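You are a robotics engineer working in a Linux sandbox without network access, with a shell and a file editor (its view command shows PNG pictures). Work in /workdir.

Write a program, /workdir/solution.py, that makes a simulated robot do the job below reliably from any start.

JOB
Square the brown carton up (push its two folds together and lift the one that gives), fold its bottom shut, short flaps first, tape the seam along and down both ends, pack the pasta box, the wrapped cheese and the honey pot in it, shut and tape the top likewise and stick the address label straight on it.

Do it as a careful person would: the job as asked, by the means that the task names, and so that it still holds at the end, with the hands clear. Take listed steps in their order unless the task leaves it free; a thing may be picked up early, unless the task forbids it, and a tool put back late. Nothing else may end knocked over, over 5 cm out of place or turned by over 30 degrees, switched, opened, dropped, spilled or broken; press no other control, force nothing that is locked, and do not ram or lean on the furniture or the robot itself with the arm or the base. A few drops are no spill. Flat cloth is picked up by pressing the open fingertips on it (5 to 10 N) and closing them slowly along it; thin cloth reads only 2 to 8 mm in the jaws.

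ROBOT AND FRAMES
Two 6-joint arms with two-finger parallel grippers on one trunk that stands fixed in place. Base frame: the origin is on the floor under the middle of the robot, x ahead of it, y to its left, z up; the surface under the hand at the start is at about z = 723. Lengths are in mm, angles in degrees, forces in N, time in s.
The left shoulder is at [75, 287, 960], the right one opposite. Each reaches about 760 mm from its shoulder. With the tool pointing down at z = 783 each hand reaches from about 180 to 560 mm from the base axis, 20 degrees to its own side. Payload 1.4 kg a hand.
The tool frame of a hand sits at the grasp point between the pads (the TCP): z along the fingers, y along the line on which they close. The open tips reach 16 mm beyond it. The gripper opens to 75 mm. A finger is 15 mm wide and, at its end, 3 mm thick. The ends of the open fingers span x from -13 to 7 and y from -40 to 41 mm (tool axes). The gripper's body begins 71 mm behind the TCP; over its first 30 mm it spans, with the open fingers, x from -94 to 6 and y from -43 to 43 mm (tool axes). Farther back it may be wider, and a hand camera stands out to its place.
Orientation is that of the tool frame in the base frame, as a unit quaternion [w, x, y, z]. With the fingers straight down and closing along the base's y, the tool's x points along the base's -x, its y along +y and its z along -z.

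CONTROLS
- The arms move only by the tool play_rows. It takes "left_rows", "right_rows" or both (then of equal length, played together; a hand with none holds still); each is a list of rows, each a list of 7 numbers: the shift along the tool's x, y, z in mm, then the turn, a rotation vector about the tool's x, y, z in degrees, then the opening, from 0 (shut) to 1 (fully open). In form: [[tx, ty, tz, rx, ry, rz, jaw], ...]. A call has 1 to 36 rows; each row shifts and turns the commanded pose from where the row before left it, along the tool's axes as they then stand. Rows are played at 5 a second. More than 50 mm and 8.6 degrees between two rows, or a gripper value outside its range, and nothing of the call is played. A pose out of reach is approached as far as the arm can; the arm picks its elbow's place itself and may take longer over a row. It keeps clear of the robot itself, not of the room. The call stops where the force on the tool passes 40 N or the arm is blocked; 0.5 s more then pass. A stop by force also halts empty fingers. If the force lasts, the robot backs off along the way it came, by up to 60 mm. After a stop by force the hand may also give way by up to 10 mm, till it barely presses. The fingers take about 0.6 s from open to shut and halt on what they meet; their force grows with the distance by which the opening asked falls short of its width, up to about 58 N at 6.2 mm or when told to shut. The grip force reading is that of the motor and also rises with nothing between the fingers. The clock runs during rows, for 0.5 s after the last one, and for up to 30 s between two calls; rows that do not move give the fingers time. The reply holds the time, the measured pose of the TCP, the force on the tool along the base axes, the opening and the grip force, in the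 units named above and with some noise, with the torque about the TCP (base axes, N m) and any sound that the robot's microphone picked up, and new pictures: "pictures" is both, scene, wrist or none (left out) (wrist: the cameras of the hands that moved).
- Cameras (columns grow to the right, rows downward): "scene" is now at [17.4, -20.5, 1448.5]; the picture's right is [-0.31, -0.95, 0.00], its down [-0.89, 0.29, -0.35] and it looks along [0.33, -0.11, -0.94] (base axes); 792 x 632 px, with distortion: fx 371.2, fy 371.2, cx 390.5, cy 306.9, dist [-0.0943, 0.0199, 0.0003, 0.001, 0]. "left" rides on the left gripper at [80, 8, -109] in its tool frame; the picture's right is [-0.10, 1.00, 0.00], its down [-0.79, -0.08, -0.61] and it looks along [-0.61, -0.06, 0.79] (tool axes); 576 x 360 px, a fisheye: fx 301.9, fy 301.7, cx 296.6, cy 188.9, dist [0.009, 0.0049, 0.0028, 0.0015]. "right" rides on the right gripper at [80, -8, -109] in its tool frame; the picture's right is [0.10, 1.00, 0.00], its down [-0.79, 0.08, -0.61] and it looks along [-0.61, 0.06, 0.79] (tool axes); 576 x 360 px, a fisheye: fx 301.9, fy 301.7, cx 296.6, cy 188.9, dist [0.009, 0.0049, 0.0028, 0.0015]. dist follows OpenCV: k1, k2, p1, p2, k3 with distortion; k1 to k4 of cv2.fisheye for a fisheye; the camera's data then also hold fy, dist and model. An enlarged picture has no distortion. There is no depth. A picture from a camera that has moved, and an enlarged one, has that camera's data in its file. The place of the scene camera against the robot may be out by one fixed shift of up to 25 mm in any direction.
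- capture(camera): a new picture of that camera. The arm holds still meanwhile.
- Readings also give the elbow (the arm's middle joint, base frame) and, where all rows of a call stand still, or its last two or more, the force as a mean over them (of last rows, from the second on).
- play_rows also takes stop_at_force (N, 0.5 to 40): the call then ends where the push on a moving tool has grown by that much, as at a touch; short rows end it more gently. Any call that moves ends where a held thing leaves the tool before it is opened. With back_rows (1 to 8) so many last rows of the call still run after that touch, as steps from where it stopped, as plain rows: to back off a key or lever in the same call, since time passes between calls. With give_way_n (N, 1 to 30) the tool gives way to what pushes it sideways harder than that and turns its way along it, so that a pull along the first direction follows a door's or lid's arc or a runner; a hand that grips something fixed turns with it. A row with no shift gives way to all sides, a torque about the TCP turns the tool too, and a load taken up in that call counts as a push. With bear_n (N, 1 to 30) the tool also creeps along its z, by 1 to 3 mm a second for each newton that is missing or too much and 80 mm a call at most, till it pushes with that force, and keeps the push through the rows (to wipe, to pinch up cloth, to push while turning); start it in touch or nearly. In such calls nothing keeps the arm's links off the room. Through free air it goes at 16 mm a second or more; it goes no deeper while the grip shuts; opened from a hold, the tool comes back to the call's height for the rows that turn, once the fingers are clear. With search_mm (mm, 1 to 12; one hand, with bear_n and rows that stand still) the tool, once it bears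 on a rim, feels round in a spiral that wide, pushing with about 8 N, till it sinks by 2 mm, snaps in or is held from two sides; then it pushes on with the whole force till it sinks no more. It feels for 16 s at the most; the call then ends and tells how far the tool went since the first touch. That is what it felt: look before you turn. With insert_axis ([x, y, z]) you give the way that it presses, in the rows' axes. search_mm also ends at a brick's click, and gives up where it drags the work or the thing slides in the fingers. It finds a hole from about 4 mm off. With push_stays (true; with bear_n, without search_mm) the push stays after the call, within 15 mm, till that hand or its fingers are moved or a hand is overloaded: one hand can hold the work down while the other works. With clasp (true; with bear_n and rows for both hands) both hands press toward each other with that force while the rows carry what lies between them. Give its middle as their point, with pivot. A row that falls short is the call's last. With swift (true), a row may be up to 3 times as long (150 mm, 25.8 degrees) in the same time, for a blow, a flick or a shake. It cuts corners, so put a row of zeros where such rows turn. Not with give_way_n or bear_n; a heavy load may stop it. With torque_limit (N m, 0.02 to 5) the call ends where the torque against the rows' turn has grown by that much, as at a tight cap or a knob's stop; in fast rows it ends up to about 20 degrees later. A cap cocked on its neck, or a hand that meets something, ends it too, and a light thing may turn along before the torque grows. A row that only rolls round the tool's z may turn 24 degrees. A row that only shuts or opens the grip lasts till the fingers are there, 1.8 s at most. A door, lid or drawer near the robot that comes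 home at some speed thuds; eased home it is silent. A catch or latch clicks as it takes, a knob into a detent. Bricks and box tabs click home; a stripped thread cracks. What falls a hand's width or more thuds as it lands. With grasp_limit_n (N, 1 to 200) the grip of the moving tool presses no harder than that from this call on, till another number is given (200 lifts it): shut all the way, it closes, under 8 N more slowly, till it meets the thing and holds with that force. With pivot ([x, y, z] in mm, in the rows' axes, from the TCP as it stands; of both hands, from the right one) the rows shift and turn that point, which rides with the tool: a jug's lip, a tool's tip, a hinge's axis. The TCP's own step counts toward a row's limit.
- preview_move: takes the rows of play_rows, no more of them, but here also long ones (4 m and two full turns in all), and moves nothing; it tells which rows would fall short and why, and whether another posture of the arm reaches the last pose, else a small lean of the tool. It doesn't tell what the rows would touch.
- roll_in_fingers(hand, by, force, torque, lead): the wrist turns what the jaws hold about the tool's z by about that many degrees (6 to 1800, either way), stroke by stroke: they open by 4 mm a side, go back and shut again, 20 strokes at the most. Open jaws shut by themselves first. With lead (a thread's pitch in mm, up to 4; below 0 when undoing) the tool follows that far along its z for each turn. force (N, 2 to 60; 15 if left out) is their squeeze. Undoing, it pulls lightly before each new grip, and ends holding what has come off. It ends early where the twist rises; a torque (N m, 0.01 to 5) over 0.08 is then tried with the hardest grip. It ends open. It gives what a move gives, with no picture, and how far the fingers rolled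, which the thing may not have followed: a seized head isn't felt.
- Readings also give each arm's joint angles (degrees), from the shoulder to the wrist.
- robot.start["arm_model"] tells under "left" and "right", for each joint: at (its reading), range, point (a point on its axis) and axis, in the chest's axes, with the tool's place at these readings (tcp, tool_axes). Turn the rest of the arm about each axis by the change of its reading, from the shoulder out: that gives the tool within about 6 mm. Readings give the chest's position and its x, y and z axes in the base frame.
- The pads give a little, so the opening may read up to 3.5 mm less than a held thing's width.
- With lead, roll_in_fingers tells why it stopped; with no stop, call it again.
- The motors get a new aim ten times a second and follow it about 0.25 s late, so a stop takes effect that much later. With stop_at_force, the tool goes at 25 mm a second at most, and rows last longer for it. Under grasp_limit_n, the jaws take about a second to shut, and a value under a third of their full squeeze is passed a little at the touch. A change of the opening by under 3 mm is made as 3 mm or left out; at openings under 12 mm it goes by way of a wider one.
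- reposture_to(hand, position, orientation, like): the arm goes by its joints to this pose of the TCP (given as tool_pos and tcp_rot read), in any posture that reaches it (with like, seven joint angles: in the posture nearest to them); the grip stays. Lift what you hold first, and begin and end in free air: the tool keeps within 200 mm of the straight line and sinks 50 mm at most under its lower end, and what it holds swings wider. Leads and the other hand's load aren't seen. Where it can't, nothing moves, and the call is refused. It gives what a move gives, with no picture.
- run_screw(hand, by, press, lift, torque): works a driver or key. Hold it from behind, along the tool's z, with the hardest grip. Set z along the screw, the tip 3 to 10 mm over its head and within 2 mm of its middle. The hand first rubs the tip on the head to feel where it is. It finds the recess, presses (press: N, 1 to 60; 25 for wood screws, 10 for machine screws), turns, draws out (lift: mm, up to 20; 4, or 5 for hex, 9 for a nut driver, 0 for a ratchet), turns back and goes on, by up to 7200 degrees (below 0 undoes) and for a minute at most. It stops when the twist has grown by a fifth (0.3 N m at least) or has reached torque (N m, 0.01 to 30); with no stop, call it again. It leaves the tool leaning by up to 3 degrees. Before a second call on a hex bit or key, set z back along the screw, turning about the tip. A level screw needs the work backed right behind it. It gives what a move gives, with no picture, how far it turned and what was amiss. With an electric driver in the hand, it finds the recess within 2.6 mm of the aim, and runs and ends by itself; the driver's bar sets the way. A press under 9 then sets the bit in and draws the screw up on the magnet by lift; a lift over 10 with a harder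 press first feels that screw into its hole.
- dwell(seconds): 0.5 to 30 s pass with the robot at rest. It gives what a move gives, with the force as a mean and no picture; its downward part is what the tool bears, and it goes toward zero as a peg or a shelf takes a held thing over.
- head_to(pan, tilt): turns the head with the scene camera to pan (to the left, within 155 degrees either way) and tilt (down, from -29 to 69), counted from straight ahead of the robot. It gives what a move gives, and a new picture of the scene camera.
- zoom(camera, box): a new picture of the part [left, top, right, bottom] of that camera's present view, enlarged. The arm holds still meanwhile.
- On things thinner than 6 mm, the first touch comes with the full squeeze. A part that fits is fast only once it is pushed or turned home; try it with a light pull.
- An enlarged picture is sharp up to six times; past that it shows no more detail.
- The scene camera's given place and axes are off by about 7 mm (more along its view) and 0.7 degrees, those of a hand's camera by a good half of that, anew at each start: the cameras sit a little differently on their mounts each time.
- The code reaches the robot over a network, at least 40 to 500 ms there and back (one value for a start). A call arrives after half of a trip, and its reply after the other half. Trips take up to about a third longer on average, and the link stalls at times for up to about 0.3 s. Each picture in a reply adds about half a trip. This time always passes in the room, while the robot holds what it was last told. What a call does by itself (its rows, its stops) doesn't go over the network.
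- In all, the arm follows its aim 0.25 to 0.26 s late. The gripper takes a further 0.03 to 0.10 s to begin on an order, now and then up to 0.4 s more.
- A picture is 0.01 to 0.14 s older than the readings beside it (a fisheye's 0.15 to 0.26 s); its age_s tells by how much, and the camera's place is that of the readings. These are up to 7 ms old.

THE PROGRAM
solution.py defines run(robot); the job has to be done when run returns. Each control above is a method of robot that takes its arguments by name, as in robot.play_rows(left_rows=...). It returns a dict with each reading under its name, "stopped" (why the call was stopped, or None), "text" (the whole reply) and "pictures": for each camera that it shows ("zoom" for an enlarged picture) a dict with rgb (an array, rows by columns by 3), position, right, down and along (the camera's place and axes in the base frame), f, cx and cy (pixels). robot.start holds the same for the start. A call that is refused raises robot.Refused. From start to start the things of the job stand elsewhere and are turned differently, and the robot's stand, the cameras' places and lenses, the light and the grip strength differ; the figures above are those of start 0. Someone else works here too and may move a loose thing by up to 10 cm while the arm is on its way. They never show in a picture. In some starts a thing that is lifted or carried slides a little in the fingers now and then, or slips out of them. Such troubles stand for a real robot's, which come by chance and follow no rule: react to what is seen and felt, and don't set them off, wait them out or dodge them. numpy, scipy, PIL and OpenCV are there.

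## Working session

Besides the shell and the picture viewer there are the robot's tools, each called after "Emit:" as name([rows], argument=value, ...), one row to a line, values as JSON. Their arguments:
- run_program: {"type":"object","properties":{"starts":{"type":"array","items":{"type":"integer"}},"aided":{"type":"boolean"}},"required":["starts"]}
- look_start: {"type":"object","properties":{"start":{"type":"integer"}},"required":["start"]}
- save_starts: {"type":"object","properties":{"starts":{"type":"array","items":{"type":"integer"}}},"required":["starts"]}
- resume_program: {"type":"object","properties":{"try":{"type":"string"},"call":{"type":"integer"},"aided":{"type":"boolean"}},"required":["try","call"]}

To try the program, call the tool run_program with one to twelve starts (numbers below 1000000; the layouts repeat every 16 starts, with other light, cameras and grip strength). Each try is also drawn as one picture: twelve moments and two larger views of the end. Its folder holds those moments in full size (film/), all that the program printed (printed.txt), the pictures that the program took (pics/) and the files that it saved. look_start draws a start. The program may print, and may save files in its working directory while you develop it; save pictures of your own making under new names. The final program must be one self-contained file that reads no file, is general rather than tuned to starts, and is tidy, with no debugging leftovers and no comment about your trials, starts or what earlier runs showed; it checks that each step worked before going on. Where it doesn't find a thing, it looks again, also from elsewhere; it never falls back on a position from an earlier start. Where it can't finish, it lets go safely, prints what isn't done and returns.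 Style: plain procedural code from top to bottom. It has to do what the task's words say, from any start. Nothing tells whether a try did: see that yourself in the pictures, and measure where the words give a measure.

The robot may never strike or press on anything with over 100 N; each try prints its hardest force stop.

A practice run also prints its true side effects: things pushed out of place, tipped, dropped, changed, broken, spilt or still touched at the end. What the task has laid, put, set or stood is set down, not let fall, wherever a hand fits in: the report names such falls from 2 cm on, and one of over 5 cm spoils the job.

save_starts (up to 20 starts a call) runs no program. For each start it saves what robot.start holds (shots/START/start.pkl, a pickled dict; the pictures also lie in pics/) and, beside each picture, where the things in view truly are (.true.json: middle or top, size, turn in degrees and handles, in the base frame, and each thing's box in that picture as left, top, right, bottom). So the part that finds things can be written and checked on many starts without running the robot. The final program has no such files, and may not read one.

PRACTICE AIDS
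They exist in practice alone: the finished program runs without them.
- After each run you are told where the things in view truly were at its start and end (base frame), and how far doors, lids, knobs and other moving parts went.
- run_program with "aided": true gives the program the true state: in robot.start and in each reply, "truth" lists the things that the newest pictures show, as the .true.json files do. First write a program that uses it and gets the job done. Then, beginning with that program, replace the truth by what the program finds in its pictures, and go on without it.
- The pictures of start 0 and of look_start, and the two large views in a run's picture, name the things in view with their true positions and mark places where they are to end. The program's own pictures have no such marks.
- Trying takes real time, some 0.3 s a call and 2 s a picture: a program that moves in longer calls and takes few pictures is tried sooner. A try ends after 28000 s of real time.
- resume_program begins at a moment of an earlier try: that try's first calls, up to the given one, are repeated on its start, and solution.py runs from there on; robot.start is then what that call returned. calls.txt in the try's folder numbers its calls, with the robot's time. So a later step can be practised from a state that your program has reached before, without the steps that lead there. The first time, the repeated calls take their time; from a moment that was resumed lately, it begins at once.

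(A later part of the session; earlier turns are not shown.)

Emit:
run_program(starts=[221,198,237,214,240,195,209,194,196,197,199,200])

```text
start 221: the program ran to its end; ended at 1381 s after 535 calls; force stops 0; side effects: none; picture: runs/139_start221/film.png
truly, at the start (base frame, mm): brown carton middle [455.0, 65.0, 725.0], turned -90.0 degrees; pasta box middle [471.0, 286.0, 750.0], turned 88.0 degrees; brown carton inside top [410.0, 65.0, 806.0], turned -90.0 degrees; wrapped cheese middle [341.0, 289.0, 740.0], turned 23.0 degrees; honey pot middle [375.0, -431.0, 751.0], turned 39.0 degrees; address label middle [580.0, 300.0, 795.0], turned -90.0 degrees; brown carton back bottom flap middle [364.0, -95.0, 734.0], turned to 0.0 degrees (shut 90.0, open 0.0); brown carton front bottom flap middle [364.0, 65.0, 725.0], turned to 0.0 degrees (shut 90.0, open 0.0); brown carton back wall middle [455.0, -95.0, 734.0], turned to 178.0 degrees (shut 90.0, open 0.0); brown carton left bottom flap middle [368.0, 105.0, 731.0], turned to 0.0 degrees (shut 90.0, open 0.0); brown carton left wall middle [455.0, 105.0, 731.0], turned to 2.0 degrees (shut 90.0, open 0.0); brown carton back top flap middle [546.0, -95.0, 734.0], turned to 0.0 degrees (shut 90.0, open 0.0); brown carton front top flap middle [546.0, 65.0, 725.0], turned to 0.0 degrees (shut 90.0, open 0.0); brown carton left top flap middle [542.0, 105.0, 731.0], turned to 0.0 degrees (shut 90.0, open 0.0); red tape gun middle [458.0, -320.0, 749.0], turned 0.0 degrees
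truly, at the end (base frame, mm): brown carton middle [489.0, 138.0, 775.0], turned 17.0 degrees; wrapped cheese middle [503.0, 79.0, 750.0], turned 17.0 degrees; address label middle [501.0, 97.0, 828.0], turned -73.0 degrees; red tape gun middle [458.0, -319.0, 749.0], turned -1.0 degrees; label feeder middle [606.0, 300.0, 757.0], turned -90.0 degrees
truly, parts that move: brown carton back bottom flap turns from 90 (shut) to 0 (open) degrees: 0 at the start, -3.6 to 91.1 on the way, 90 at the end; brown carton front bottom flap turns from 90 (shut) to 0 (open) degrees: 0 at the start, 0 to 91.1 on the way, 90 at the end; brown carton back wall turns from 90 (shut) to 0 (open) degrees: 178 at the start, 45 to 178 on the way, 90.2 at the end; brown carton left bottom flap turns from 90 (shut) to 0 (open) degrees: 0 at the start, 0 to 161.6 on the way, 89.7 at the end; brown carton left wall turns from 90 (shut) to 0 (open) degrees: 2 at the start, 2 to 135 on the way, 89.8 at the end; brown carton back top flap turns from 90 (shut) to 0 (open) degrees: 0 at the start, -50 to 90.3 on the way, 90.1 at the end; brown carton front top flap turns from 90 (shut) to 0 (open) degrees: 0 at the start, -54.7 to 90.5 on the way, 90.3 at the end; brown carton left top flap turns from 90 (shut) to 0 (open) degrees: 0 at the start, -1.5 to 163.4 on the way, 99.8 at the end
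Trouble while squaring the carton up: the flat carton is not to be seen.
The carton is packed, taped and labelled.

start 198: the program ran to its end; ended at 1476 s after 535 calls; force stops 0; side effects: none; picture: runs/139_start198/film.png
truly, at the start (base frame, mm): brown carton middle [367.0, 33.0, 725.0], turned -83.0 degrees; pasta box middle [402.0, 379.0, 750.0], turned 109.0 degrees; brown carton inside top [323.0, 27.0, 806.0], turned -83.0 degrees; wrapped cheese middle [276.0, 313.0, 740.0], turned -92.0 degrees; honey pot middle [313.0, -483.0, 751.0], turned 83.0 degrees; address label middle [539.0, 347.0, 795.0], turned -113.0 degrees; brown carton back bottom flap middle [296.0, -137.0, 734.0], turned to 0.0 degrees (shut 90.0, open 0.0); brown carton front bottom flap middle [277.0, 22.0, 725.0], turned to 0.0 degrees (shut 90.0, open 0.0); brown carton left bottom flap middle [276.0, 62.0, 731.0], turned to 0.0 degrees (shut 90.0, open 0.0); brown carton back wall middle [386.0, -126.0, 734.0], turned to 178.0 degrees (shut 90.0, open 0.0); brown carton left wall middle [362.0, 73.0, 731.0], turned to 2.0 degrees (shut 90.0, open 0.0); label feeder middle [563.0, 337.0, 757.0], turned -113.0 degrees; brown carton back top flap middle [477.0, -115.0, 734.0], turned to 0.0 degrees (shut 90.0, open 0.0); brown carton front top flap middle [458.0, 44.0, 725.0], turned to 0.0 degrees (shut 90.0, open 0.0); brown carton left top flap middle [449.0, 83.0, 731.0], turned to 0.0 degrees (shut 90.0, open 0.0); red tape gun middle [418.0, -325.0, 749.0], turned -1.0 degrees
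truly, at the end (base frame, mm): brown carton middle [490.0, 137.0, 775.0], turned 18.0 degrees; wrapped cheese middle [506.0, 79.0, 750.0], turned -162.0 degrees; address label middle [506.0, 99.0, 828.0], turned -72.0 degrees; red tape gun middle [420.0, -327.0, 749.0], turned -1.0 degrees; label feeder middle [563.0, 337.0, 757.0], turned -113.0 degrees
truly, parts that move: brown carton back bottom flap turns from 90 (shut) to 0 (open) degrees: 0 at the start, -6.6 to 90.9 on the way, 90 at the end; brown carton front bottom flap turns from 90 (shut) to 0 (open) degrees: 0 at the start, 0 to 90.9 on the way, 90 at the end; brown carton left bottom flap turns from 90 (shut) to 0 (open) degrees: 0 at the start, -1.1 to 161.8 on the way, 89.7 at the end; brown carton back wall turns from 90 (shut) to 0 (open) degrees: 178 at the start, 45 to 178 on the way, 89.6 at the end; brown carton left wall turns from 90 (shut) to 0 (open) degrees: 2 at the start, 2 to 135 on the way, 90.4 at the end; brown carton back top flap turns from 90 (shut) to 0 (open) degrees: 0 at the start, -51 to 90.3 on the way, 90.1 at the end; brown carton front top flap turns from 90 (shut) to 0 (open) degrees: 0 at the start, -49.9 to 90.5 on the way, 90.3 at the end; brown carton left top flap turns from 90 (shut) to 0 (open) degrees: 0 at the start, -3.3 to 162.4 on the way, 99.1 at the end
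The carton is packed, taped and labelled.

start 237: the program ran to its end; ended at 1388 s after 493 calls; force stops 0; side effects: none; picture: runs/139_start237/film.png
truly, at the start (base frame, mm): brown carton middle [455.0, 65.0, 725.0], turned -90.0 degrees; pasta box middle [471.0, 286.0, 750.0], turned 88.0 degrees; brown carton inside top [410.0, 65.0, 806.0], turned -90.0 degrees; wrapped cheese middle [341.0, 289.0, 740.0], turned 23.0 degrees; honey pot middle [375.0, -431.0, 751.0], turned 39.0 degrees; address label middle [580.0, 300.0, 795.0], turned -90.0 degrees; brown carton back bottom flap middle [364.0, -95.0, 734.0], turned to 0.0 degrees (shut 90.0, open 0.0); brown carton back wall middle [455.0, -95.0, 734.0], turned to 178.0 degrees (shut 90.0, open 0.0); brown carton front bottom flap middle [364.0, 65.0, 725.0], turned to 0.0 degrees (shut 90.0, open 0.0); brown carton left bottom flap middle [368.0, 105.0, 731.0], turned to 0.0 degrees (shut 90.0, open 0.0); brown carton back top flap middle [546.0, -95.0, 734.0], turned to 0.0 degrees (shut 90.0, open 0.0); brown carton left wall middle [455.0, 105.0, 731.0], turned to 2.0 degrees (shut 90.0, open 0.0); red tape gun middle [459.0, -320.0, 749.0], turned 0.0 degrees; brown carton front top flap middle [546.0, 65.0, 725.0], turned to 0.0 degrees (shut 90.0, open 0.0); brown carton left top flap middle [542.0, 105.0, 731.0], turned to 0.0 degrees (shut 90.0, open 0.0)
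truly, at the end (base frame, mm): brown carton middle [482.0, 134.0, 775.0], turned 20.0 degrees; wrapped cheese middle [497.0, 75.0, 750.0], turned 20.0 degrees; address label middle [492.0, 95.0, 828.0], turned -71.0 degrees; red tape gun middle [459.0, -320.0, 749.0], turned 0.0 degrees; label feeder middle [606.0, 300.0, 757.0], turned -90.0 degrees
truly, parts that move: brown carton back bottom flap turns from 90 (shut) to 0 (open) degrees: 0 at the start, -6.4 to 90.6 on the way, 90 at the end; brown carton back wall turns from 90 (shut) to 0 (open) degrees: 178 at the start, 45 to 178 on the way, 88.4 at the end; brown carton front bottom flap turns from 90 (shut) to 0 (open) degrees: 0 at the start, 0 to 90.7 on the way, 90 at the end; brown carton left bottom flap turns from 90 (shut) to 0 (open) degrees: 0 at the start, 0 to 160.4 on the way, 89.7 at the end; brown carton back top flap turns from 90 (shut) to 0 (open) degrees: 0 at the start, -50.8 to 90.3 on the way, 90.2 at the end; brown carton left wall turns from 90 (shut) to 0 (open) degrees: 2 at the start, 2 to 135 on the way, 91.6 at the end; brown carton front top flap turns from 90 (shut) to 0 (open) degrees: 0 at the start, -51.8 to 90.5 on the way, 90.3 at the end; brown carton left top flap turns from 90 (shut) to 0 (open) degrees: 0 at the start, -4.6 to 161.8 on the way, 98.7 at the end
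The carton is packed, taped and labelled.

start 214: the program ran to its end; ended at 1428 s after 506 calls; force stops 0; side effects: none; picture: runs/139_start214/film.png
truly, at the start (base frame, mm): brown carton middle [367.0, 33.0, 725.0], turned -83.0 degrees; pasta box middle [402.0, 379.0, 750.0], turned 109.0 degrees; brown carton inside top [323.0, 27.0, 806.0], turned -83.0 degrees; wrapped cheese middle [277.0, 313.0, 740.0], turned -92.0 degrees; honey pot middle [313.0, -483.0, 751.0], turned 83.0 degrees; address label middle [539.0, 347.0, 795.0], turned -113.0 degrees; brown carton front bottom flap middle [277.0, 22.0, 725.0], turned to 0.0 degrees (shut 90.0, open 0.0); brown carton back bottom flap middle [295.0, -137.0, 734.0], turned to 0.0 degrees (shut 90.0, open 0.0); brown carton left bottom flap middle [276.0, 62.0, 731.0], turned to 0.0 degrees (shut 90.0, open 0.0); brown carton back wall middle [386.0, -126.0, 734.0], turned to 178.0 degrees (shut 90.0, open 0.0); brown carton left wall middle [362.0, 72.0, 731.0], turned to 2.0 degrees (shut 90.0, open 0.0); label feeder middle [563.0, 337.0, 757.0], turned -113.0 degrees; brown carton front top flap middle [458.0, 43.0, 725.0], turned to 0.0 degrees (shut 90.0, open 0.0); brown carton back top flap middle [477.0, -115.0, 734.0], turned to 0.0 degrees (shut 90.0, open 0.0); brown carton left top flap middle [449.0, 83.0, 731.0], turned to 0.0 degrees (shut 90.0, open 0.0); red tape gun middle [418.0, -326.0, 749.0], turned -1.0 degrees
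truly, at the end (base frame, mm): brown carton middle [485.0, 133.0, 775.0], turned 14.0 degrees; wrapped cheese middle [500.0, 75.0, 750.0], turned -167.0 degrees; address label middle [501.0, 96.0, 828.0], turned -76.0 degrees; red tape gun middle [430.0, -330.0, 749.0], turned -1.0 degrees; label feeder middle [563.0, 337.0, 757.0], turned -113.0 degrees
truly, parts that move: brown carton front bottom flap turns from 90 (shut) to 0 (open) degrees: 0 at the start, 0 to 90.8 on the way, 90 at the end; brown carton back bottom flap turns from 90 (shut) to 0 (open) degrees: 0 at the start, -5.1 to 90.8 on the way, 90 at the end; brown carton left bottom flap turns from 90 (shut) to 0 (open) degrees: 0 at the start, 0 to 164.5 on the way, 89.7 at the end; brown carton back wall turns from 90 (shut) to 0 (open) degrees: 178 at the start, 45 to 178 on the way, 91.4 at the end; brown carton left wall turns from 90 (shut) to 0 (open) degrees: 2 at the start, 2 to 135 on the way, 88.6 at the end; brown carton front top flap turns from 90 (shut) to 0 (open) degrees: 0 at the start, -51.5 to 90.5 on the way, 90.3 at the end; brown carton back top flap turns from 90 (shut) to 0 (open) degrees: 0 at the start, -50.4 to 90.3 on the way, 90.1 at the end; brown carton left top flap turns from 90 (shut) to 0 (open) degrees: 0 at the start, -2.3 to 158.8 on the way, 96.6 at the end
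The carton is packed, taped and labelled.

start 240: the program ran to its end; ended at 1670 s after 562 calls; force stops 1, the hardest at 40 N; side effects: none; picture: runs/139_start240/film.png
truly, at the start (base frame, mm): brown carton middle [355.0, -35.0, 725.0], turned -90.0 degrees; pasta box middle [340.0, 210.0, 750.0], turned -87.0 degrees; brown carton inside top [310.0, -35.0, 806.0], turned -90.0 degrees; wrapped cheese middle [230.0, 200.0, 740.0], turned -147.0 degrees; honey pot middle [317.0, -559.0, 751.0], turned -86.0 degrees; address label middle [480.0, 200.0, 795.0], turned -90.0 degrees; brown carton back wall middle [355.0, -195.0, 734.0], turned to 178.0 degrees (shut 90.0, open 0.0); brown carton back bottom flap middle [264.0, -195.0, 734.0], turned to 0.0 degrees (shut 90.0, open 0.0); brown carton front bottom flap middle [264.0, -35.0, 725.0], turned to 0.0 degrees (shut 90.0, open 0.0); brown carton left wall middle [355.0, 5.0, 731.0], turned to 2.0 degrees (shut 90.0, open 0.0); brown carton left bottom flap middle [268.0, 5.0, 731.0], turned to 0.0 degrees (shut 90.0, open 0.0); brown carton back top flap middle [446.0, -195.0, 734.0], turned to 0.0 degrees (shut 90.0, open 0.0); brown carton front top flap middle [446.0, -35.0, 725.0], turned to 0.0 degrees (shut 90.0, open 0.0); brown carton left top flap middle [442.0, 5.0, 731.0], turned to 0.0 degrees (shut 90.0, open 0.0); label feeder middle [506.0, 200.0, 757.0], turned -90.0 degrees; red tape gun middle [358.0, -420.0, 749.0], turned 0.0 degrees
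truly, at the end (base frame, mm): brown carton middle [515.0, 78.0, 776.0], turned 7.0 degrees; wrapped cheese middle [527.0, 21.0, 750.0], turned -174.0 degrees; address label middle [523.0, 37.0, 828.0], turned -83.0 degrees; red tape gun middle [375.0, -418.0, 749.0], turned -2.0 degrees; carton leaflet middle [649.0, -425.0, 853.0], turned -90.0 degrees
truly, parts that move: brown carton back wall turns from 90 (shut) to 0 (open) degrees: 178 at the start, 46.1 to 178 on the way, 92 at the end; brown carton back bottom flap turns from 90 (shut) to 0 (open) degrees: 0 at the start, -4.2 to 90.6 on the way, 90 at the end; brown carton front bottom flap turns from 90 (shut) to 0 (open) degrees: 0 at the start, 0 to 90.6 on the way, 90 at the end; brown carton left wall turns from 90 (shut) to 0 (open) degrees: 2 at the start, 2 to 133.9 on the way, 88 at the end; brown carton left bottom flap turns from 90 (shut) to 0 (open) degrees: 0 at the start, -1.6 to 164.1 on the way, 89.7 at the end; brown carton back top flap turns from 90 (shut) to 0 (open) degrees: 0 at the start, -49.3 to 90.4 on the way, 90.1 at the end; brown carton front top flap turns from 90 (shut) to 0 (open) degrees: 0 at the start, -52.3 to 90.5 on the way, 90.3 at the end; brown carton left top flap turns from 90 (shut) to 0 (open) degrees: 0 at the start, 0 to 160.2 on the way, 97.1 at the end
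Trouble while squaring the carton up: stopped in row 3 (right hand): the force on the tool passed its limit at 40 N (the readings are from after the stop); the commanded pose is now the measured one.
Trouble while standing it up: the carton's flap is not caught.
The carton is packed, taped and labelled.

start 195: the program ran to its end; ended at 1376 s after 528 calls; force stops 0; side effects: none; picture: runs/139_start195/film.png
truly, at the start (base frame, mm): pasta box middle [572.0, 415.0, 750.0], turned 106.0 degrees; brown carton inside top [463.0, 145.0, 806.0], turned -100.0 degrees; wrapped cheese middle [368.0, 443.0, 740.0], turned 52.0 degrees; honey pot middle [415.0, -390.0, 751.0], turned -172.0 degrees; address label middle [760.0, 305.0, 795.0], turned -84.0 degrees; brown carton back bottom flap middle [388.0, -4.0, 734.0], turned to 0.0 degrees (shut 90.0, open 0.0); brown carton right bottom flap middle [385.0, -44.0, 728.0], turned to -0.0 degrees (shut 90.0, open 0.0); brown carton left bottom flap middle [428.0, 192.0, 731.0], turned to 0.0 degrees (shut 90.0, open 0.0); brown carton front bottom flap middle [417.0, 153.0, 725.0], turned to 0.0 degrees (shut 90.0, open 0.0); brown carton back wall middle [478.0, -21.0, 734.0], turned to 178.0 degrees (shut 90.0, open 0.0); brown carton left wall middle [514.0, 176.0, 731.0], turned to 2.0 degrees (shut 90.0, open 0.0); brown carton back top flap middle [568.0, -37.0, 734.0], turned to 0.0 degrees (shut 90.0, open 0.0); red tape gun middle [524.0, -251.0, 749.0], turned -4.0 degrees; brown carton left top flap middle [600.0, 161.0, 731.0], turned to 0.0 degrees (shut 90.0, open 0.0); brown carton front top flap middle [596.0, 120.0, 725.0], turned to 0.0 degrees (shut 90.0, open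 0.0)
truly, at the end (base frame, mm): brown carton middle [486.0, 125.0, 775.0], turned 16.0 degrees; wrapped cheese middle [502.0, 64.0, 750.0], turned 16.0 degrees; address label middle [499.0, 85.0, 828.0], turned -74.0 degrees; red tape gun middle [525.0, -251.0, 749.0], turned -5.0 degrees
truly, parts that move: brown carton back bottom flap turns from 90 (shut) to 0 (open) degrees: 0 at the start, -4.9 to 90.7 on the way, 90 at the end; brown carton right bottom flap turns from 90 (shut) to 0 (open) degrees: -0 at the start, -0 to 161.1 on the way, 89.7 at the end; brown carton left bottom flap turns from 90 (shut) to 0 (open) degrees: 0 at the start, 0 to 161.7 on the way, 89.7 at the end; brown carton front bottom flap turns from 90 (shut) to 0 (open) degrees: 0 at the start, 0 to 90.9 on the way, 90 at the end; brown carton back wall turns from 90 (shut) to 0 (open) degrees: 178 at the start, 45 to 178 on the way, 90.6 at the end; brown carton left wall turns from 90 (shut) to 0 (open) degrees: 2 at the start, 2 to 135 on the way, 89.4 at the end; brown carton back top flap turns from 90 (shut) to 0 (open) degrees: 0 at the start, -48.9 to 90.3 on the way, 90.1 at the end; brown carton left top flap turns from 90 (shut) to 0 (open) degrees: 0 at the start, -4.1 to 161.1 on the way, 98.2 at the end
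Trouble while packing it: the left hand has lost its hold.
The carton is packed, taped and labelled.

start 209: the program ran to its end; ended at 1329 s after 503 calls; force stops 0; side effects: none; picture: runs/139_start209/film.png
truly, at the start (base frame, mm): brown carton middle [347.0, -33.0, 725.0], turned -71.0 degrees; pasta box middle [466.0, 378.0, 750.0], turned -25.0 degrees; brown carton inside top [305.0, -48.0, 806.0], turned -71.0 degrees; wrapped cheese middle [313.0, 285.0, 740.0], turned -74.0 degrees; honey pot middle [277.0, -519.0, 751.0], turned 102.0 degrees; address label middle [634.0, 184.0, 795.0], turned -87.0 degrees; brown carton front bottom flap middle [261.0, -63.0, 725.0], turned to 0.0 degrees (shut 90.0, open 0.0); brown carton left bottom flap middle [251.0, -24.0, 731.0], turned to 0.0 degrees (shut 90.0, open 0.0); brown carton left wall middle [334.0, 5.0, 731.0], turned to 2.0 degrees (shut 90.0, open 0.0); brown carton back bottom flap middle [314.0, -214.0, 734.0], turned to 0.0 degrees (shut 90.0, open 0.0); brown carton back wall middle [400.0, -184.0, 734.0], turned to 178.0 degrees (shut 90.0, open 0.0); brown carton left top flap middle [416.0, 34.0, 731.0], turned to 0.0 degrees (shut 90.0, open 0.0); brown carton front top flap middle [433.0, -3.0, 725.0], turned to 0.0 degrees (shut 90.0, open 0.0); brown carton back top flap middle [486.0, -154.0, 734.0], turned to 0.0 degrees (shut 90.0, open 0.0); label feeder middle [660.0, 185.0, 757.0], turned -87.0 degrees; red tape gun middle [406.0, -376.0, 749.0], turned 0.0 degrees
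truly, at the end (base frame, mm): brown carton middle [485.0, 77.0, 775.0], turned 11.0 degrees; wrapped cheese middle [498.0, 17.0, 750.0], turned 11.0 degrees; address label middle [496.0, 35.0, 828.0], turned -82.0 degrees; red tape gun middle [410.0, -375.0, 749.0], turned -2.0 degrees
truly, parts that move: brown carton front bottom flap turns from 90 (shut) to 0 (open) degrees: 0 at the start, 0 to 90.7 on the way, 90 at the end; brown carton left bottom flap turns from 90 (shut) to 0 (open) degrees: 0 at the start, 0 to 162 on the way, 89.7 at the end; brown carton left wall turns from 90 (shut) to 0 (open) degrees: 2 at the start, 2 to 133.5 on the way, 88.4 at the end; brown carton back bottom flap turns from 90 (shut) to 0 (open) degrees: 0 at the start, -5.8 to 90.7 on the way, 90 at the end; brown carton back wall turns from 90 (shut) to 0 (open) degrees: 178 at the start, 46.5 to 178 on the way, 91.6 at the end; brown carton left top flap turns from 90 (shut) to 0 (open) degrees: 0 at the start, -1.6 to 161.2 on the way, 98.1 at the end; brown carton front top flap turns from 90 (shut) to 0 (open) degrees: 0 at the start, -51.4 to 90.6 on the way, 90.3 at the end; brown carton back top flap turns from 90 (shut) to 0 (open) degrees: 0 at the start, -51.8 to 90.3 on the way, 90.1 at the end
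The carton is packed, taped and labelled.

start 194: the program ran to its end; ended at 1351 s after 514 calls; force stops 0; side effects: none; picture: runs/139_start194/film.png
truly, at the start (base frame, mm): pasta box middle [483.0, 317.0, 750.0], turned 14.0 degrees; brown carton inside top [503.0, 112.0, 806.0], turned -116.0 degrees; wrapped cheese middle [380.0, 429.0, 740.0], turned -72.0 degrees; honey pot middle [539.0, -402.0, 751.0], turned 1.0 degrees; address label middle [729.0, 291.0, 795.0], turned -79.0 degrees; brown carton right bottom flap middle [378.0, -50.0, 728.0], turned to -0.0 degrees (shut 90.0, open 0.0); brown carton back bottom flap middle [392.0, -12.0, 734.0], turned to 0.0 degrees (shut 90.0, open 0.0); brown carton left bottom flap middle [482.0, 166.0, 731.0], turned to 0.0 degrees (shut 90.0, open 0.0); brown carton front bottom flap middle [461.0, 132.0, 725.0], turned to 0.0 degrees (shut 90.0, open 0.0); brown carton back wall middle [474.0, -52.0, 734.0], turned to 178.0 degrees (shut 90.0, open 0.0); brown carton left wall middle [561.0, 128.0, 731.0], turned to 2.0 degrees (shut 90.0, open 0.0); brown carton back top flap middle [556.0, -91.0, 734.0], turned to 0.0 degrees (shut 90.0, open 0.0); brown carton left top flap middle [639.0, 90.0, 731.0], turned to 0.0 degrees (shut 90.0, open 0.0); brown carton front top flap middle [626.0, 53.0, 725.0], turned to 0.0 degrees (shut 90.0, open 0.0); red tape gun middle [519.0, -293.0, 749.0], turned -1.0 degrees
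truly, at the end (base frame, mm): brown carton middle [492.0, 124.0, 775.0], turned 13.0 degrees; wrapped cheese middle [506.0, 66.0, 750.0], turned 13.0 degrees; address label middle [505.0, 86.0, 828.0], turned -77.0 degrees; red tape gun middle [529.0, -296.0, 749.0], turned 0.0 degrees
truly, parts that move: brown carton right bottom flap turns from 90 (shut) to 0 (open) degrees: -0 at the start, -0 to 162.3 on the way, 89.7 at the end; brown carton back bottom flap turns from 90 (shut) to 0 (open) degrees: 0 at the start, -5.6 to 91 on the way, 90 at the end; brown carton left bottom flap turns from 90 (shut) to 0 (open) degrees: 0 at the start, 0 to 160.2 on the way, 89.7 at the end; brown carton front bottom flap turns from 90 (shut) to 0 (open) degrees: 0 at the start, 0 to 90.8 on the way, 90 at the end; brown carton back wall turns from 90 (shut) to 0 (open) degrees: 178 at the start, 45 to 178 on the way, 91 at the end; brown carton left wall turns from 90 (shut) to 0 (open) degrees: 2 at the start, 2 to 135 on the way, 89 at the end; brown carton back top flap turns from 90 (shut) to 0 (open) degrees: 0 at the start, -50.7 to 90.3 on the way, 90.2 at the end; brown carton left top flap turns from 90 (shut) to 0 (open) degrees: 0 at the start, -4.4 to 161.7 on the way, 98.5 at the end
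The carton is packed, taped and labelled.

start 196: the program ran to its end; ended at 1478 s after 507 calls; force stops 0; side effects: none; picture: runs/139_start196/film.png
truly, at the start (base frame, mm): pasta box middle [370.0, 260.0, 750.0], turned -82.0 degrees; brown carton inside top [337.0, -29.0, 806.0], turned -99.0 degrees; wrapped cheese middle [320.0, 405.0, 740.0], turned -13.0 degrees; honey pot middle [408.0, -543.0, 751.0], turned -33.0 degrees; address label middle [562.0, 274.0, 795.0], turned -70.0 degrees; brown carton back bottom flap middle [267.0, -180.0, 734.0], turned to 0.0 degrees (shut 90.0, open 0.0); brown carton back wall middle [357.0, -194.0, 734.0], turned to 178.0 degrees (shut 90.0, open 0.0); brown carton front bottom flap middle [291.0, -22.0, 725.0], turned to 0.0 degrees (shut 90.0, open 0.0); brown carton left bottom flap middle [301.0, 17.0, 731.0], turned to 0.0 degrees (shut 90.0, open 0.0); brown carton left wall middle [387.0, 4.0, 731.0], turned to 2.0 degrees (shut 90.0, open 0.0); brown carton back top flap middle [447.0, -208.0, 734.0], turned to 0.0 degrees (shut 90.0, open 0.0); brown carton front top flap middle [471.0, -50.0, 725.0], turned to 0.0 degrees (shut 90.0, open 0.0); brown carton left top flap middle [474.0, -9.0, 731.0], turned to 0.0 degrees (shut 90.0, open 0.0); red tape gun middle [398.0, -394.0, 749.0], turned 9.0 degrees
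truly, at the end (base frame, mm): brown carton middle [482.0, 77.0, 775.0], turned 15.0 degrees; wrapped cheese middle [494.0, 19.0, 750.0], turned 15.0 degrees; address label middle [492.0, 38.0, 828.0], turned -75.0 degrees; red tape gun middle [397.0, -395.0, 749.0], turned 8.0 degrees; label feeder middle [586.0, 283.0, 757.0], turned -70.0 degrees
truly, parts that move: brown carton back bottom flap turns from 90 (shut) to 0 (open) degrees: 0 at the start, -6.4 to 90.6 on the way, 90 at the end; brown carton back wall turns from 90 (shut) to 0 (open) degrees: 178 at the start, 45 to 178 on the way, 88.5 at the end; brown carton front bottom flap turns from 90 (shut) to 0 (open) degrees: 0 at the start, 0 to 90.7 on the way, 90 at the end; brown carton left bottom flap turns from 90 (shut) to 0 (open) degrees: 0 at the start, 0 to 163.6 on the way, 89.7 at the end; brown carton left wall turns from 90 (shut) to 0 (open) degrees: 2 at the start, 2 to 135 on the way, 91.5 at the end; brown carton back top flap turns from 90 (shut) to 0 (open) degrees: 0 at the start, -51.7 to 90.3 on the way, 90 at the end; brown carton front top flap turns from 90 (shut) to 0 (open) degrees: 0 at the start, -50.7 to 90.5 on the way, 90.3 at the end; brown carton left top flap turns from 90 (shut) to 0 (open) degrees: 0 at the start, -3.3 to 158.9 on the way, 96.8 at the end
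The carton is packed, taped and labelled.

start 197: the program ran to its end; ended at 1339 s after 494 calls; force stops 0; side effects: none; picture: runs/139_start197/film.png
truly, at the start (base frame, mm): brown carton middle [347.0, 25.0, 725.0], turned -69.0 degrees; pasta box middle [386.0, 385.0, 750.0], turned -60.0 degrees; brown carton inside top [306.0, 9.0, 806.0], turned -69.0 degrees; wrapped cheese middle [281.0, 316.0, 740.0], turned -72.0 degrees; honey pot middle [280.0, -481.0, 751.0], turned 53.0 degrees; address label middle [569.0, 311.0, 795.0], turned -81.0 degrees; brown carton front bottom flap middle [262.0, -8.0, 725.0], turned to 0.0 degrees (shut 90.0, open 0.0); brown carton left bottom flap middle [251.0, 30.0, 731.0], turned to 0.0 degrees (shut 90.0, open 0.0); brown carton back bottom flap middle [321.0, -157.0, 734.0], turned to 0.0 degrees (shut 90.0, open 0.0); brown carton left wall middle [333.0, 62.0, 731.0], turned to 2.0 degrees (shut 90.0, open 0.0); brown carton back wall middle [406.0, -124.0, 734.0], turned to 178.0 degrees (shut 90.0, open 0.0); brown carton left top flap middle [414.0, 94.0, 731.0], turned to 0.0 degrees (shut 90.0, open 0.0); brown carton front top flap middle [432.0, 58.0, 725.0], turned to 0.0 degrees (shut 90.0, open 0.0); brown carton back top flap middle [491.0, -91.0, 734.0], turned to 0.0 degrees (shut 90.0, open 0.0); red tape gun middle [411.0, -343.0, 749.0], turned -4.0 degrees; label feeder middle [595.0, 315.0, 757.0], turned -81.0 degrees
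truly, at the end (base frame, mm): brown carton middle [490.0, 139.0, 775.0], turned 16.0 degrees; wrapped cheese middle [508.0, 81.0, 750.0], turned 17.0 degrees; address label middle [501.0, 100.0, 828.0], turned -73.0 degrees; red tape gun middle [413.0, -345.0, 749.0], turned -4.0 degrees; label feeder middle [595.0, 315.0, 757.0], turned -81.0 degrees
truly, parts that move: brown carton front bottom flap turns from 90 (shut) to 0 (open) degrees: 0 at the start, 0 to 91 on the way, 90 at the end; brown carton left bottom flap turns from 90 (shut) to 0 (open) degrees: 0 at the start, 0 to 161.3 on the way, 89.7 at the end; brown carton back bottom flap turns from 90 (shut) to 0 (open) degrees: 0 at the start, -7 to 91 on the way, 90 at the end; brown carton left wall turns from 90 (shut) to 0 (open) degrees: 2 at the start, 2 to 135 on the way, 90 at the end; brown carton back wall turns from 90 (shut) to 0 (open) degrees: 178 at the start, 45 to 178 on the way, 90 at the end; brown carton left top flap turns from 90 (shut) to 0 (open) degrees: 0 at the start, -4.1 to 160 on the way, 97.4 at the end; brown carton front top flap turns from 90 (shut) to 0 (open) degrees: 0 at the start, -51.9 to 90.7 on the way, 90.3 at the end; brown carton back top flap turns from 90 (shut) to 0 (open) degrees: 0 at the start, -50 to 90.3 on the way, 90.1 at the end
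The carton is packed, taped and labelled.

start 199: the program ran to its end; ended at 1355 s after 510 calls; force stops 0; side effects: none; picture: runs/139_start199/film.png
truly, at the start (base frame, mm): brown carton middle [317.0, 16.0, 725.0], turned -84.0 degrees; pasta box middle [403.0, 271.0, 750.0], turned 16.0 degrees; brown carton inside top [273.0, 11.0, 806.0], turned -84.0 degrees; wrapped cheese middle [271.0, 323.0, 740.0], turned -164.0 degrees; honey pot middle [339.0, -452.0, 751.0], turned 59.0 degrees; address label middle [564.0, 333.0, 795.0], turned -112.0 degrees; brown carton back wall middle [334.0, -143.0, 734.0], turned to 178.0 degrees (shut 90.0, open 0.0); brown carton back bottom flap middle [243.0, -153.0, 734.0], turned to 0.0 degrees (shut 90.0, open 0.0); brown carton back top flap middle [425.0, -133.0, 734.0], turned to 0.0 degrees (shut 90.0, open 0.0); brown carton front bottom flap middle [226.0, 6.0, 725.0], turned to 0.0 degrees (shut 90.0, open 0.0); brown carton left wall middle [313.0, 56.0, 731.0], turned to 2.0 degrees (shut 90.0, open 0.0); brown carton front top flap middle [408.0, 26.0, 725.0], turned to 0.0 degrees (shut 90.0, open 0.0); brown carton left bottom flap middle [226.0, 47.0, 731.0], turned to 0.0 degrees (shut 90.0, open 0.0); brown carton left top flap middle [400.0, 65.0, 731.0], turned to 0.0 degrees (shut 90.0, open 0.0); label feeder middle [588.0, 324.0, 757.0], turned -112.0 degrees; red tape gun middle [409.0, -320.0, 749.0], turned 0.0 degrees
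truly, at the end (base frame, mm): brown carton middle [492.0, 131.0, 775.0], turned 19.0 degrees; wrapped cheese middle [507.0, 72.0, 750.0], turned -162.0 degrees; address label middle [505.0, 89.0, 828.0], turned -73.0 degrees; red tape gun middle [409.0, -321.0, 749.0], turned 0.0 degrees; label feeder middle [588.0, 324.0, 757.0], turned -112.0 degrees
truly, parts that move: brown carton back wall turns from 90 (shut) to 0 (open) degrees: 178 at the start, 45 to 178 on the way, 88.9 at the end; brown carton back bottom flap turns from 90 (shut) to 0 (open) degrees: 0 at the start, -5 to 90.9 on the way, 90 at the end; brown carton back top flap turns from 90 (shut) to 0 (open) degrees: 0 at the start, -50.4 to 90.3 on the way, 90.1 at the end; brown carton front bottom flap turns from 90 (shut) to 0 (open) degrees: 0 at the start, 0 to 90.8 on the way, 90 at the end; brown carton left wall turns from 90 (shut) to 0 (open) degrees: 2 at the start, 2 to 135 on the way, 91.1 at the end; brown carton front top flap turns from 90 (shut) to 0 (open) degrees: 0 at the start, -48.9 to 90.5 on the way, 90.3 at the end; brown carton left bottom flap turns from 90 (shut) to 0 (open) degrees: 0 at the start, 0 to 161.7 on the way, 89.7 at the end; brown carton left top flap turns from 90 (shut) to 0 (open) degrees: 0 at the start, 0 to 160.6 on the way, 97.9 at the end
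The carton is packed, taped and labelled.

start 200: the program ran to its end; ended at 1298 s after 495 calls; force stops 0; side effects: none; picture: runs/139_start200/film.png
truly, at the start (base frame, mm): pasta box middle [392.0, 477.0, 750.0], turned -6.0 degrees; brown carton inside top [460.0, 115.0, 806.0], turned -90.0 degrees; wrapped cheese middle [414.0, 325.0, 740.0], turned -175.0 degrees; honey pot middle [376.0, -453.0, 751.0], turned 50.0 degrees; address label middle [630.0, 350.0, 795.0], turned -90.0 degrees; brown carton left bottom flap middle [418.0, 155.0, 731.0], turned to 0.0 degrees (shut 90.0, open 0.0); brown carton back bottom flap middle [414.0, -45.0, 734.0], turned to 0.0 degrees (shut 90.0, open 0.0); brown carton front bottom flap middle [414.0, 115.0, 725.0], turned to 0.0 degrees (shut 90.0, open 0.0); brown carton left wall middle [505.0, 155.0, 731.0], turned to 2.0 degrees (shut 90.0, open 0.0); brown carton back wall middle [505.0, -45.0, 734.0], turned to 178.0 degrees (shut 90.0, open 0.0); brown carton left top flap middle [592.0, 155.0, 731.0], turned to 0.0 degrees (shut 90.0, open 0.0); brown carton front top flap middle [596.0, 115.0, 725.0], turned to 0.0 degrees (shut 90.0, open 0.0); label feeder middle [656.0, 350.0, 757.0], turned -90.0 degrees; brown carton back top flap middle [596.0, -45.0, 734.0], turned to 0.0 degrees (shut 90.0, open 0.0); red tape gun middle [508.0, -270.0, 749.0], turned 0.0 degrees
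truly, at the end (base frame, mm): brown carton middle [479.0, 134.0, 775.0], turned 17.0 degrees; wrapped cheese middle [494.0, 74.0, 750.0], turned -163.0 degrees; address label middle [491.0, 95.0, 828.0], turned -72.0 degrees; red tape gun middle [514.0, -271.0, 749.0], turned 0.0 degrees
truly, parts that move: brown carton left bottom flap turns from 90 (shut) to 0 (open) degrees: 0 at the start, 0 to 164 on the way, 89.7 at the end; brown carton back bottom flap turns from 90 (shut) to 0 (open) degrees: 0 at the start, -5.6 to 90.7 on the way, 90 at the end; brown carton front bottom flap turns from 90 (shut) to 0 (open) degrees: 0 at the start, 0 to 90.9 on the way, 90 at the end; brown carton left wall turns from 90 (shut) to 0 (open) degrees: 2 at the start, 2 to 135 on the way, 90.8 at the end; brown carton back wall turns from 90 (shut) to 0 (open) degrees: 178 at the start, 45 to 178 on the way, 89.2 at the end; brown carton left top flap turns from 90 (shut) to 0 (open) degrees: 0 at the start, -4.8 to 160.8 on the way, 97.9 at the end; brown carton front top flap turns from 90 (shut) to 0 (open) degrees: 0 at the start, -51.9 to 90.6 on the way, 90.3 at the end; brown carton back top flap turns from 90 (shut) to 0 (open) degrees: 0 at the start, -50.5 to 90.3 on the way, 90.1 at the end
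The carton is packed, taped and labelled.
```

```bash
cd /workdir && cat dev/ends.py && python3 dev/ends.py 139
```

```text
"ends.py RUN : bottom tape / packed / end close-ups of every start of an unaided run -> pics/m.png (m2.png)"
import glob,json,sys,cv2,numpy as np
rows=[]
for d in sorted(glob.glob(f'/workdir/runs/{sys.argv[1]}_start*')):
    Z=[(f[:-5]+'.png',json.load(open(f))['f']) for f in sorted(glob.glob(d+'/pics/*zoom.json'))]
    ratio=[(Z[i][0],Z[i][1]/Z[i-1][1],Z[i-1][1]) for i in range(1,len(Z))]
    tape=[p for p,r,b in ratio if 1.44<r<1.53 and 760<b<950]; ins=[p for p,r,b in ratio if 2.0<r<2.35 and 740<b<860 and p<(tape[-1] if tape else 'z')]
    pick=[tape[0] if tape else None, ins[-1] if ins else None, Z[-1][0]]
    ims=[]
    for p in pick:
        im=cv2.imread(p) if p else np.zeros((632,632,3),np.uint8); h,w=im.shape[:2]; s=min(h,w); im=im[(h-s)//2:(h+s)//2,(w-s)//2:(w+s)//2]
        im=cv2.resize(im,(250,250),interpolation=cv2.INTER_AREA); im=(255*np.clip(im/max(np.percentile(im,99),1),0,1)**0.7).astype(np.uint8)
        cv2.putText(im,d.split('start')[1]+' '+(p.split('/')[-1][:3] if p else ''),(3,14),0,0.5,(0,255,255)); ims.append(im)
    rows.append(np.hstack(ims))
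rows+=[rows[0]*0]*(len(rows)%2)
cv2.imwrite('/workdir/pics/m.png',np.vstack([np.hstack(rows[i:i+2]) for i in range(0,len(rows),2)]))
```

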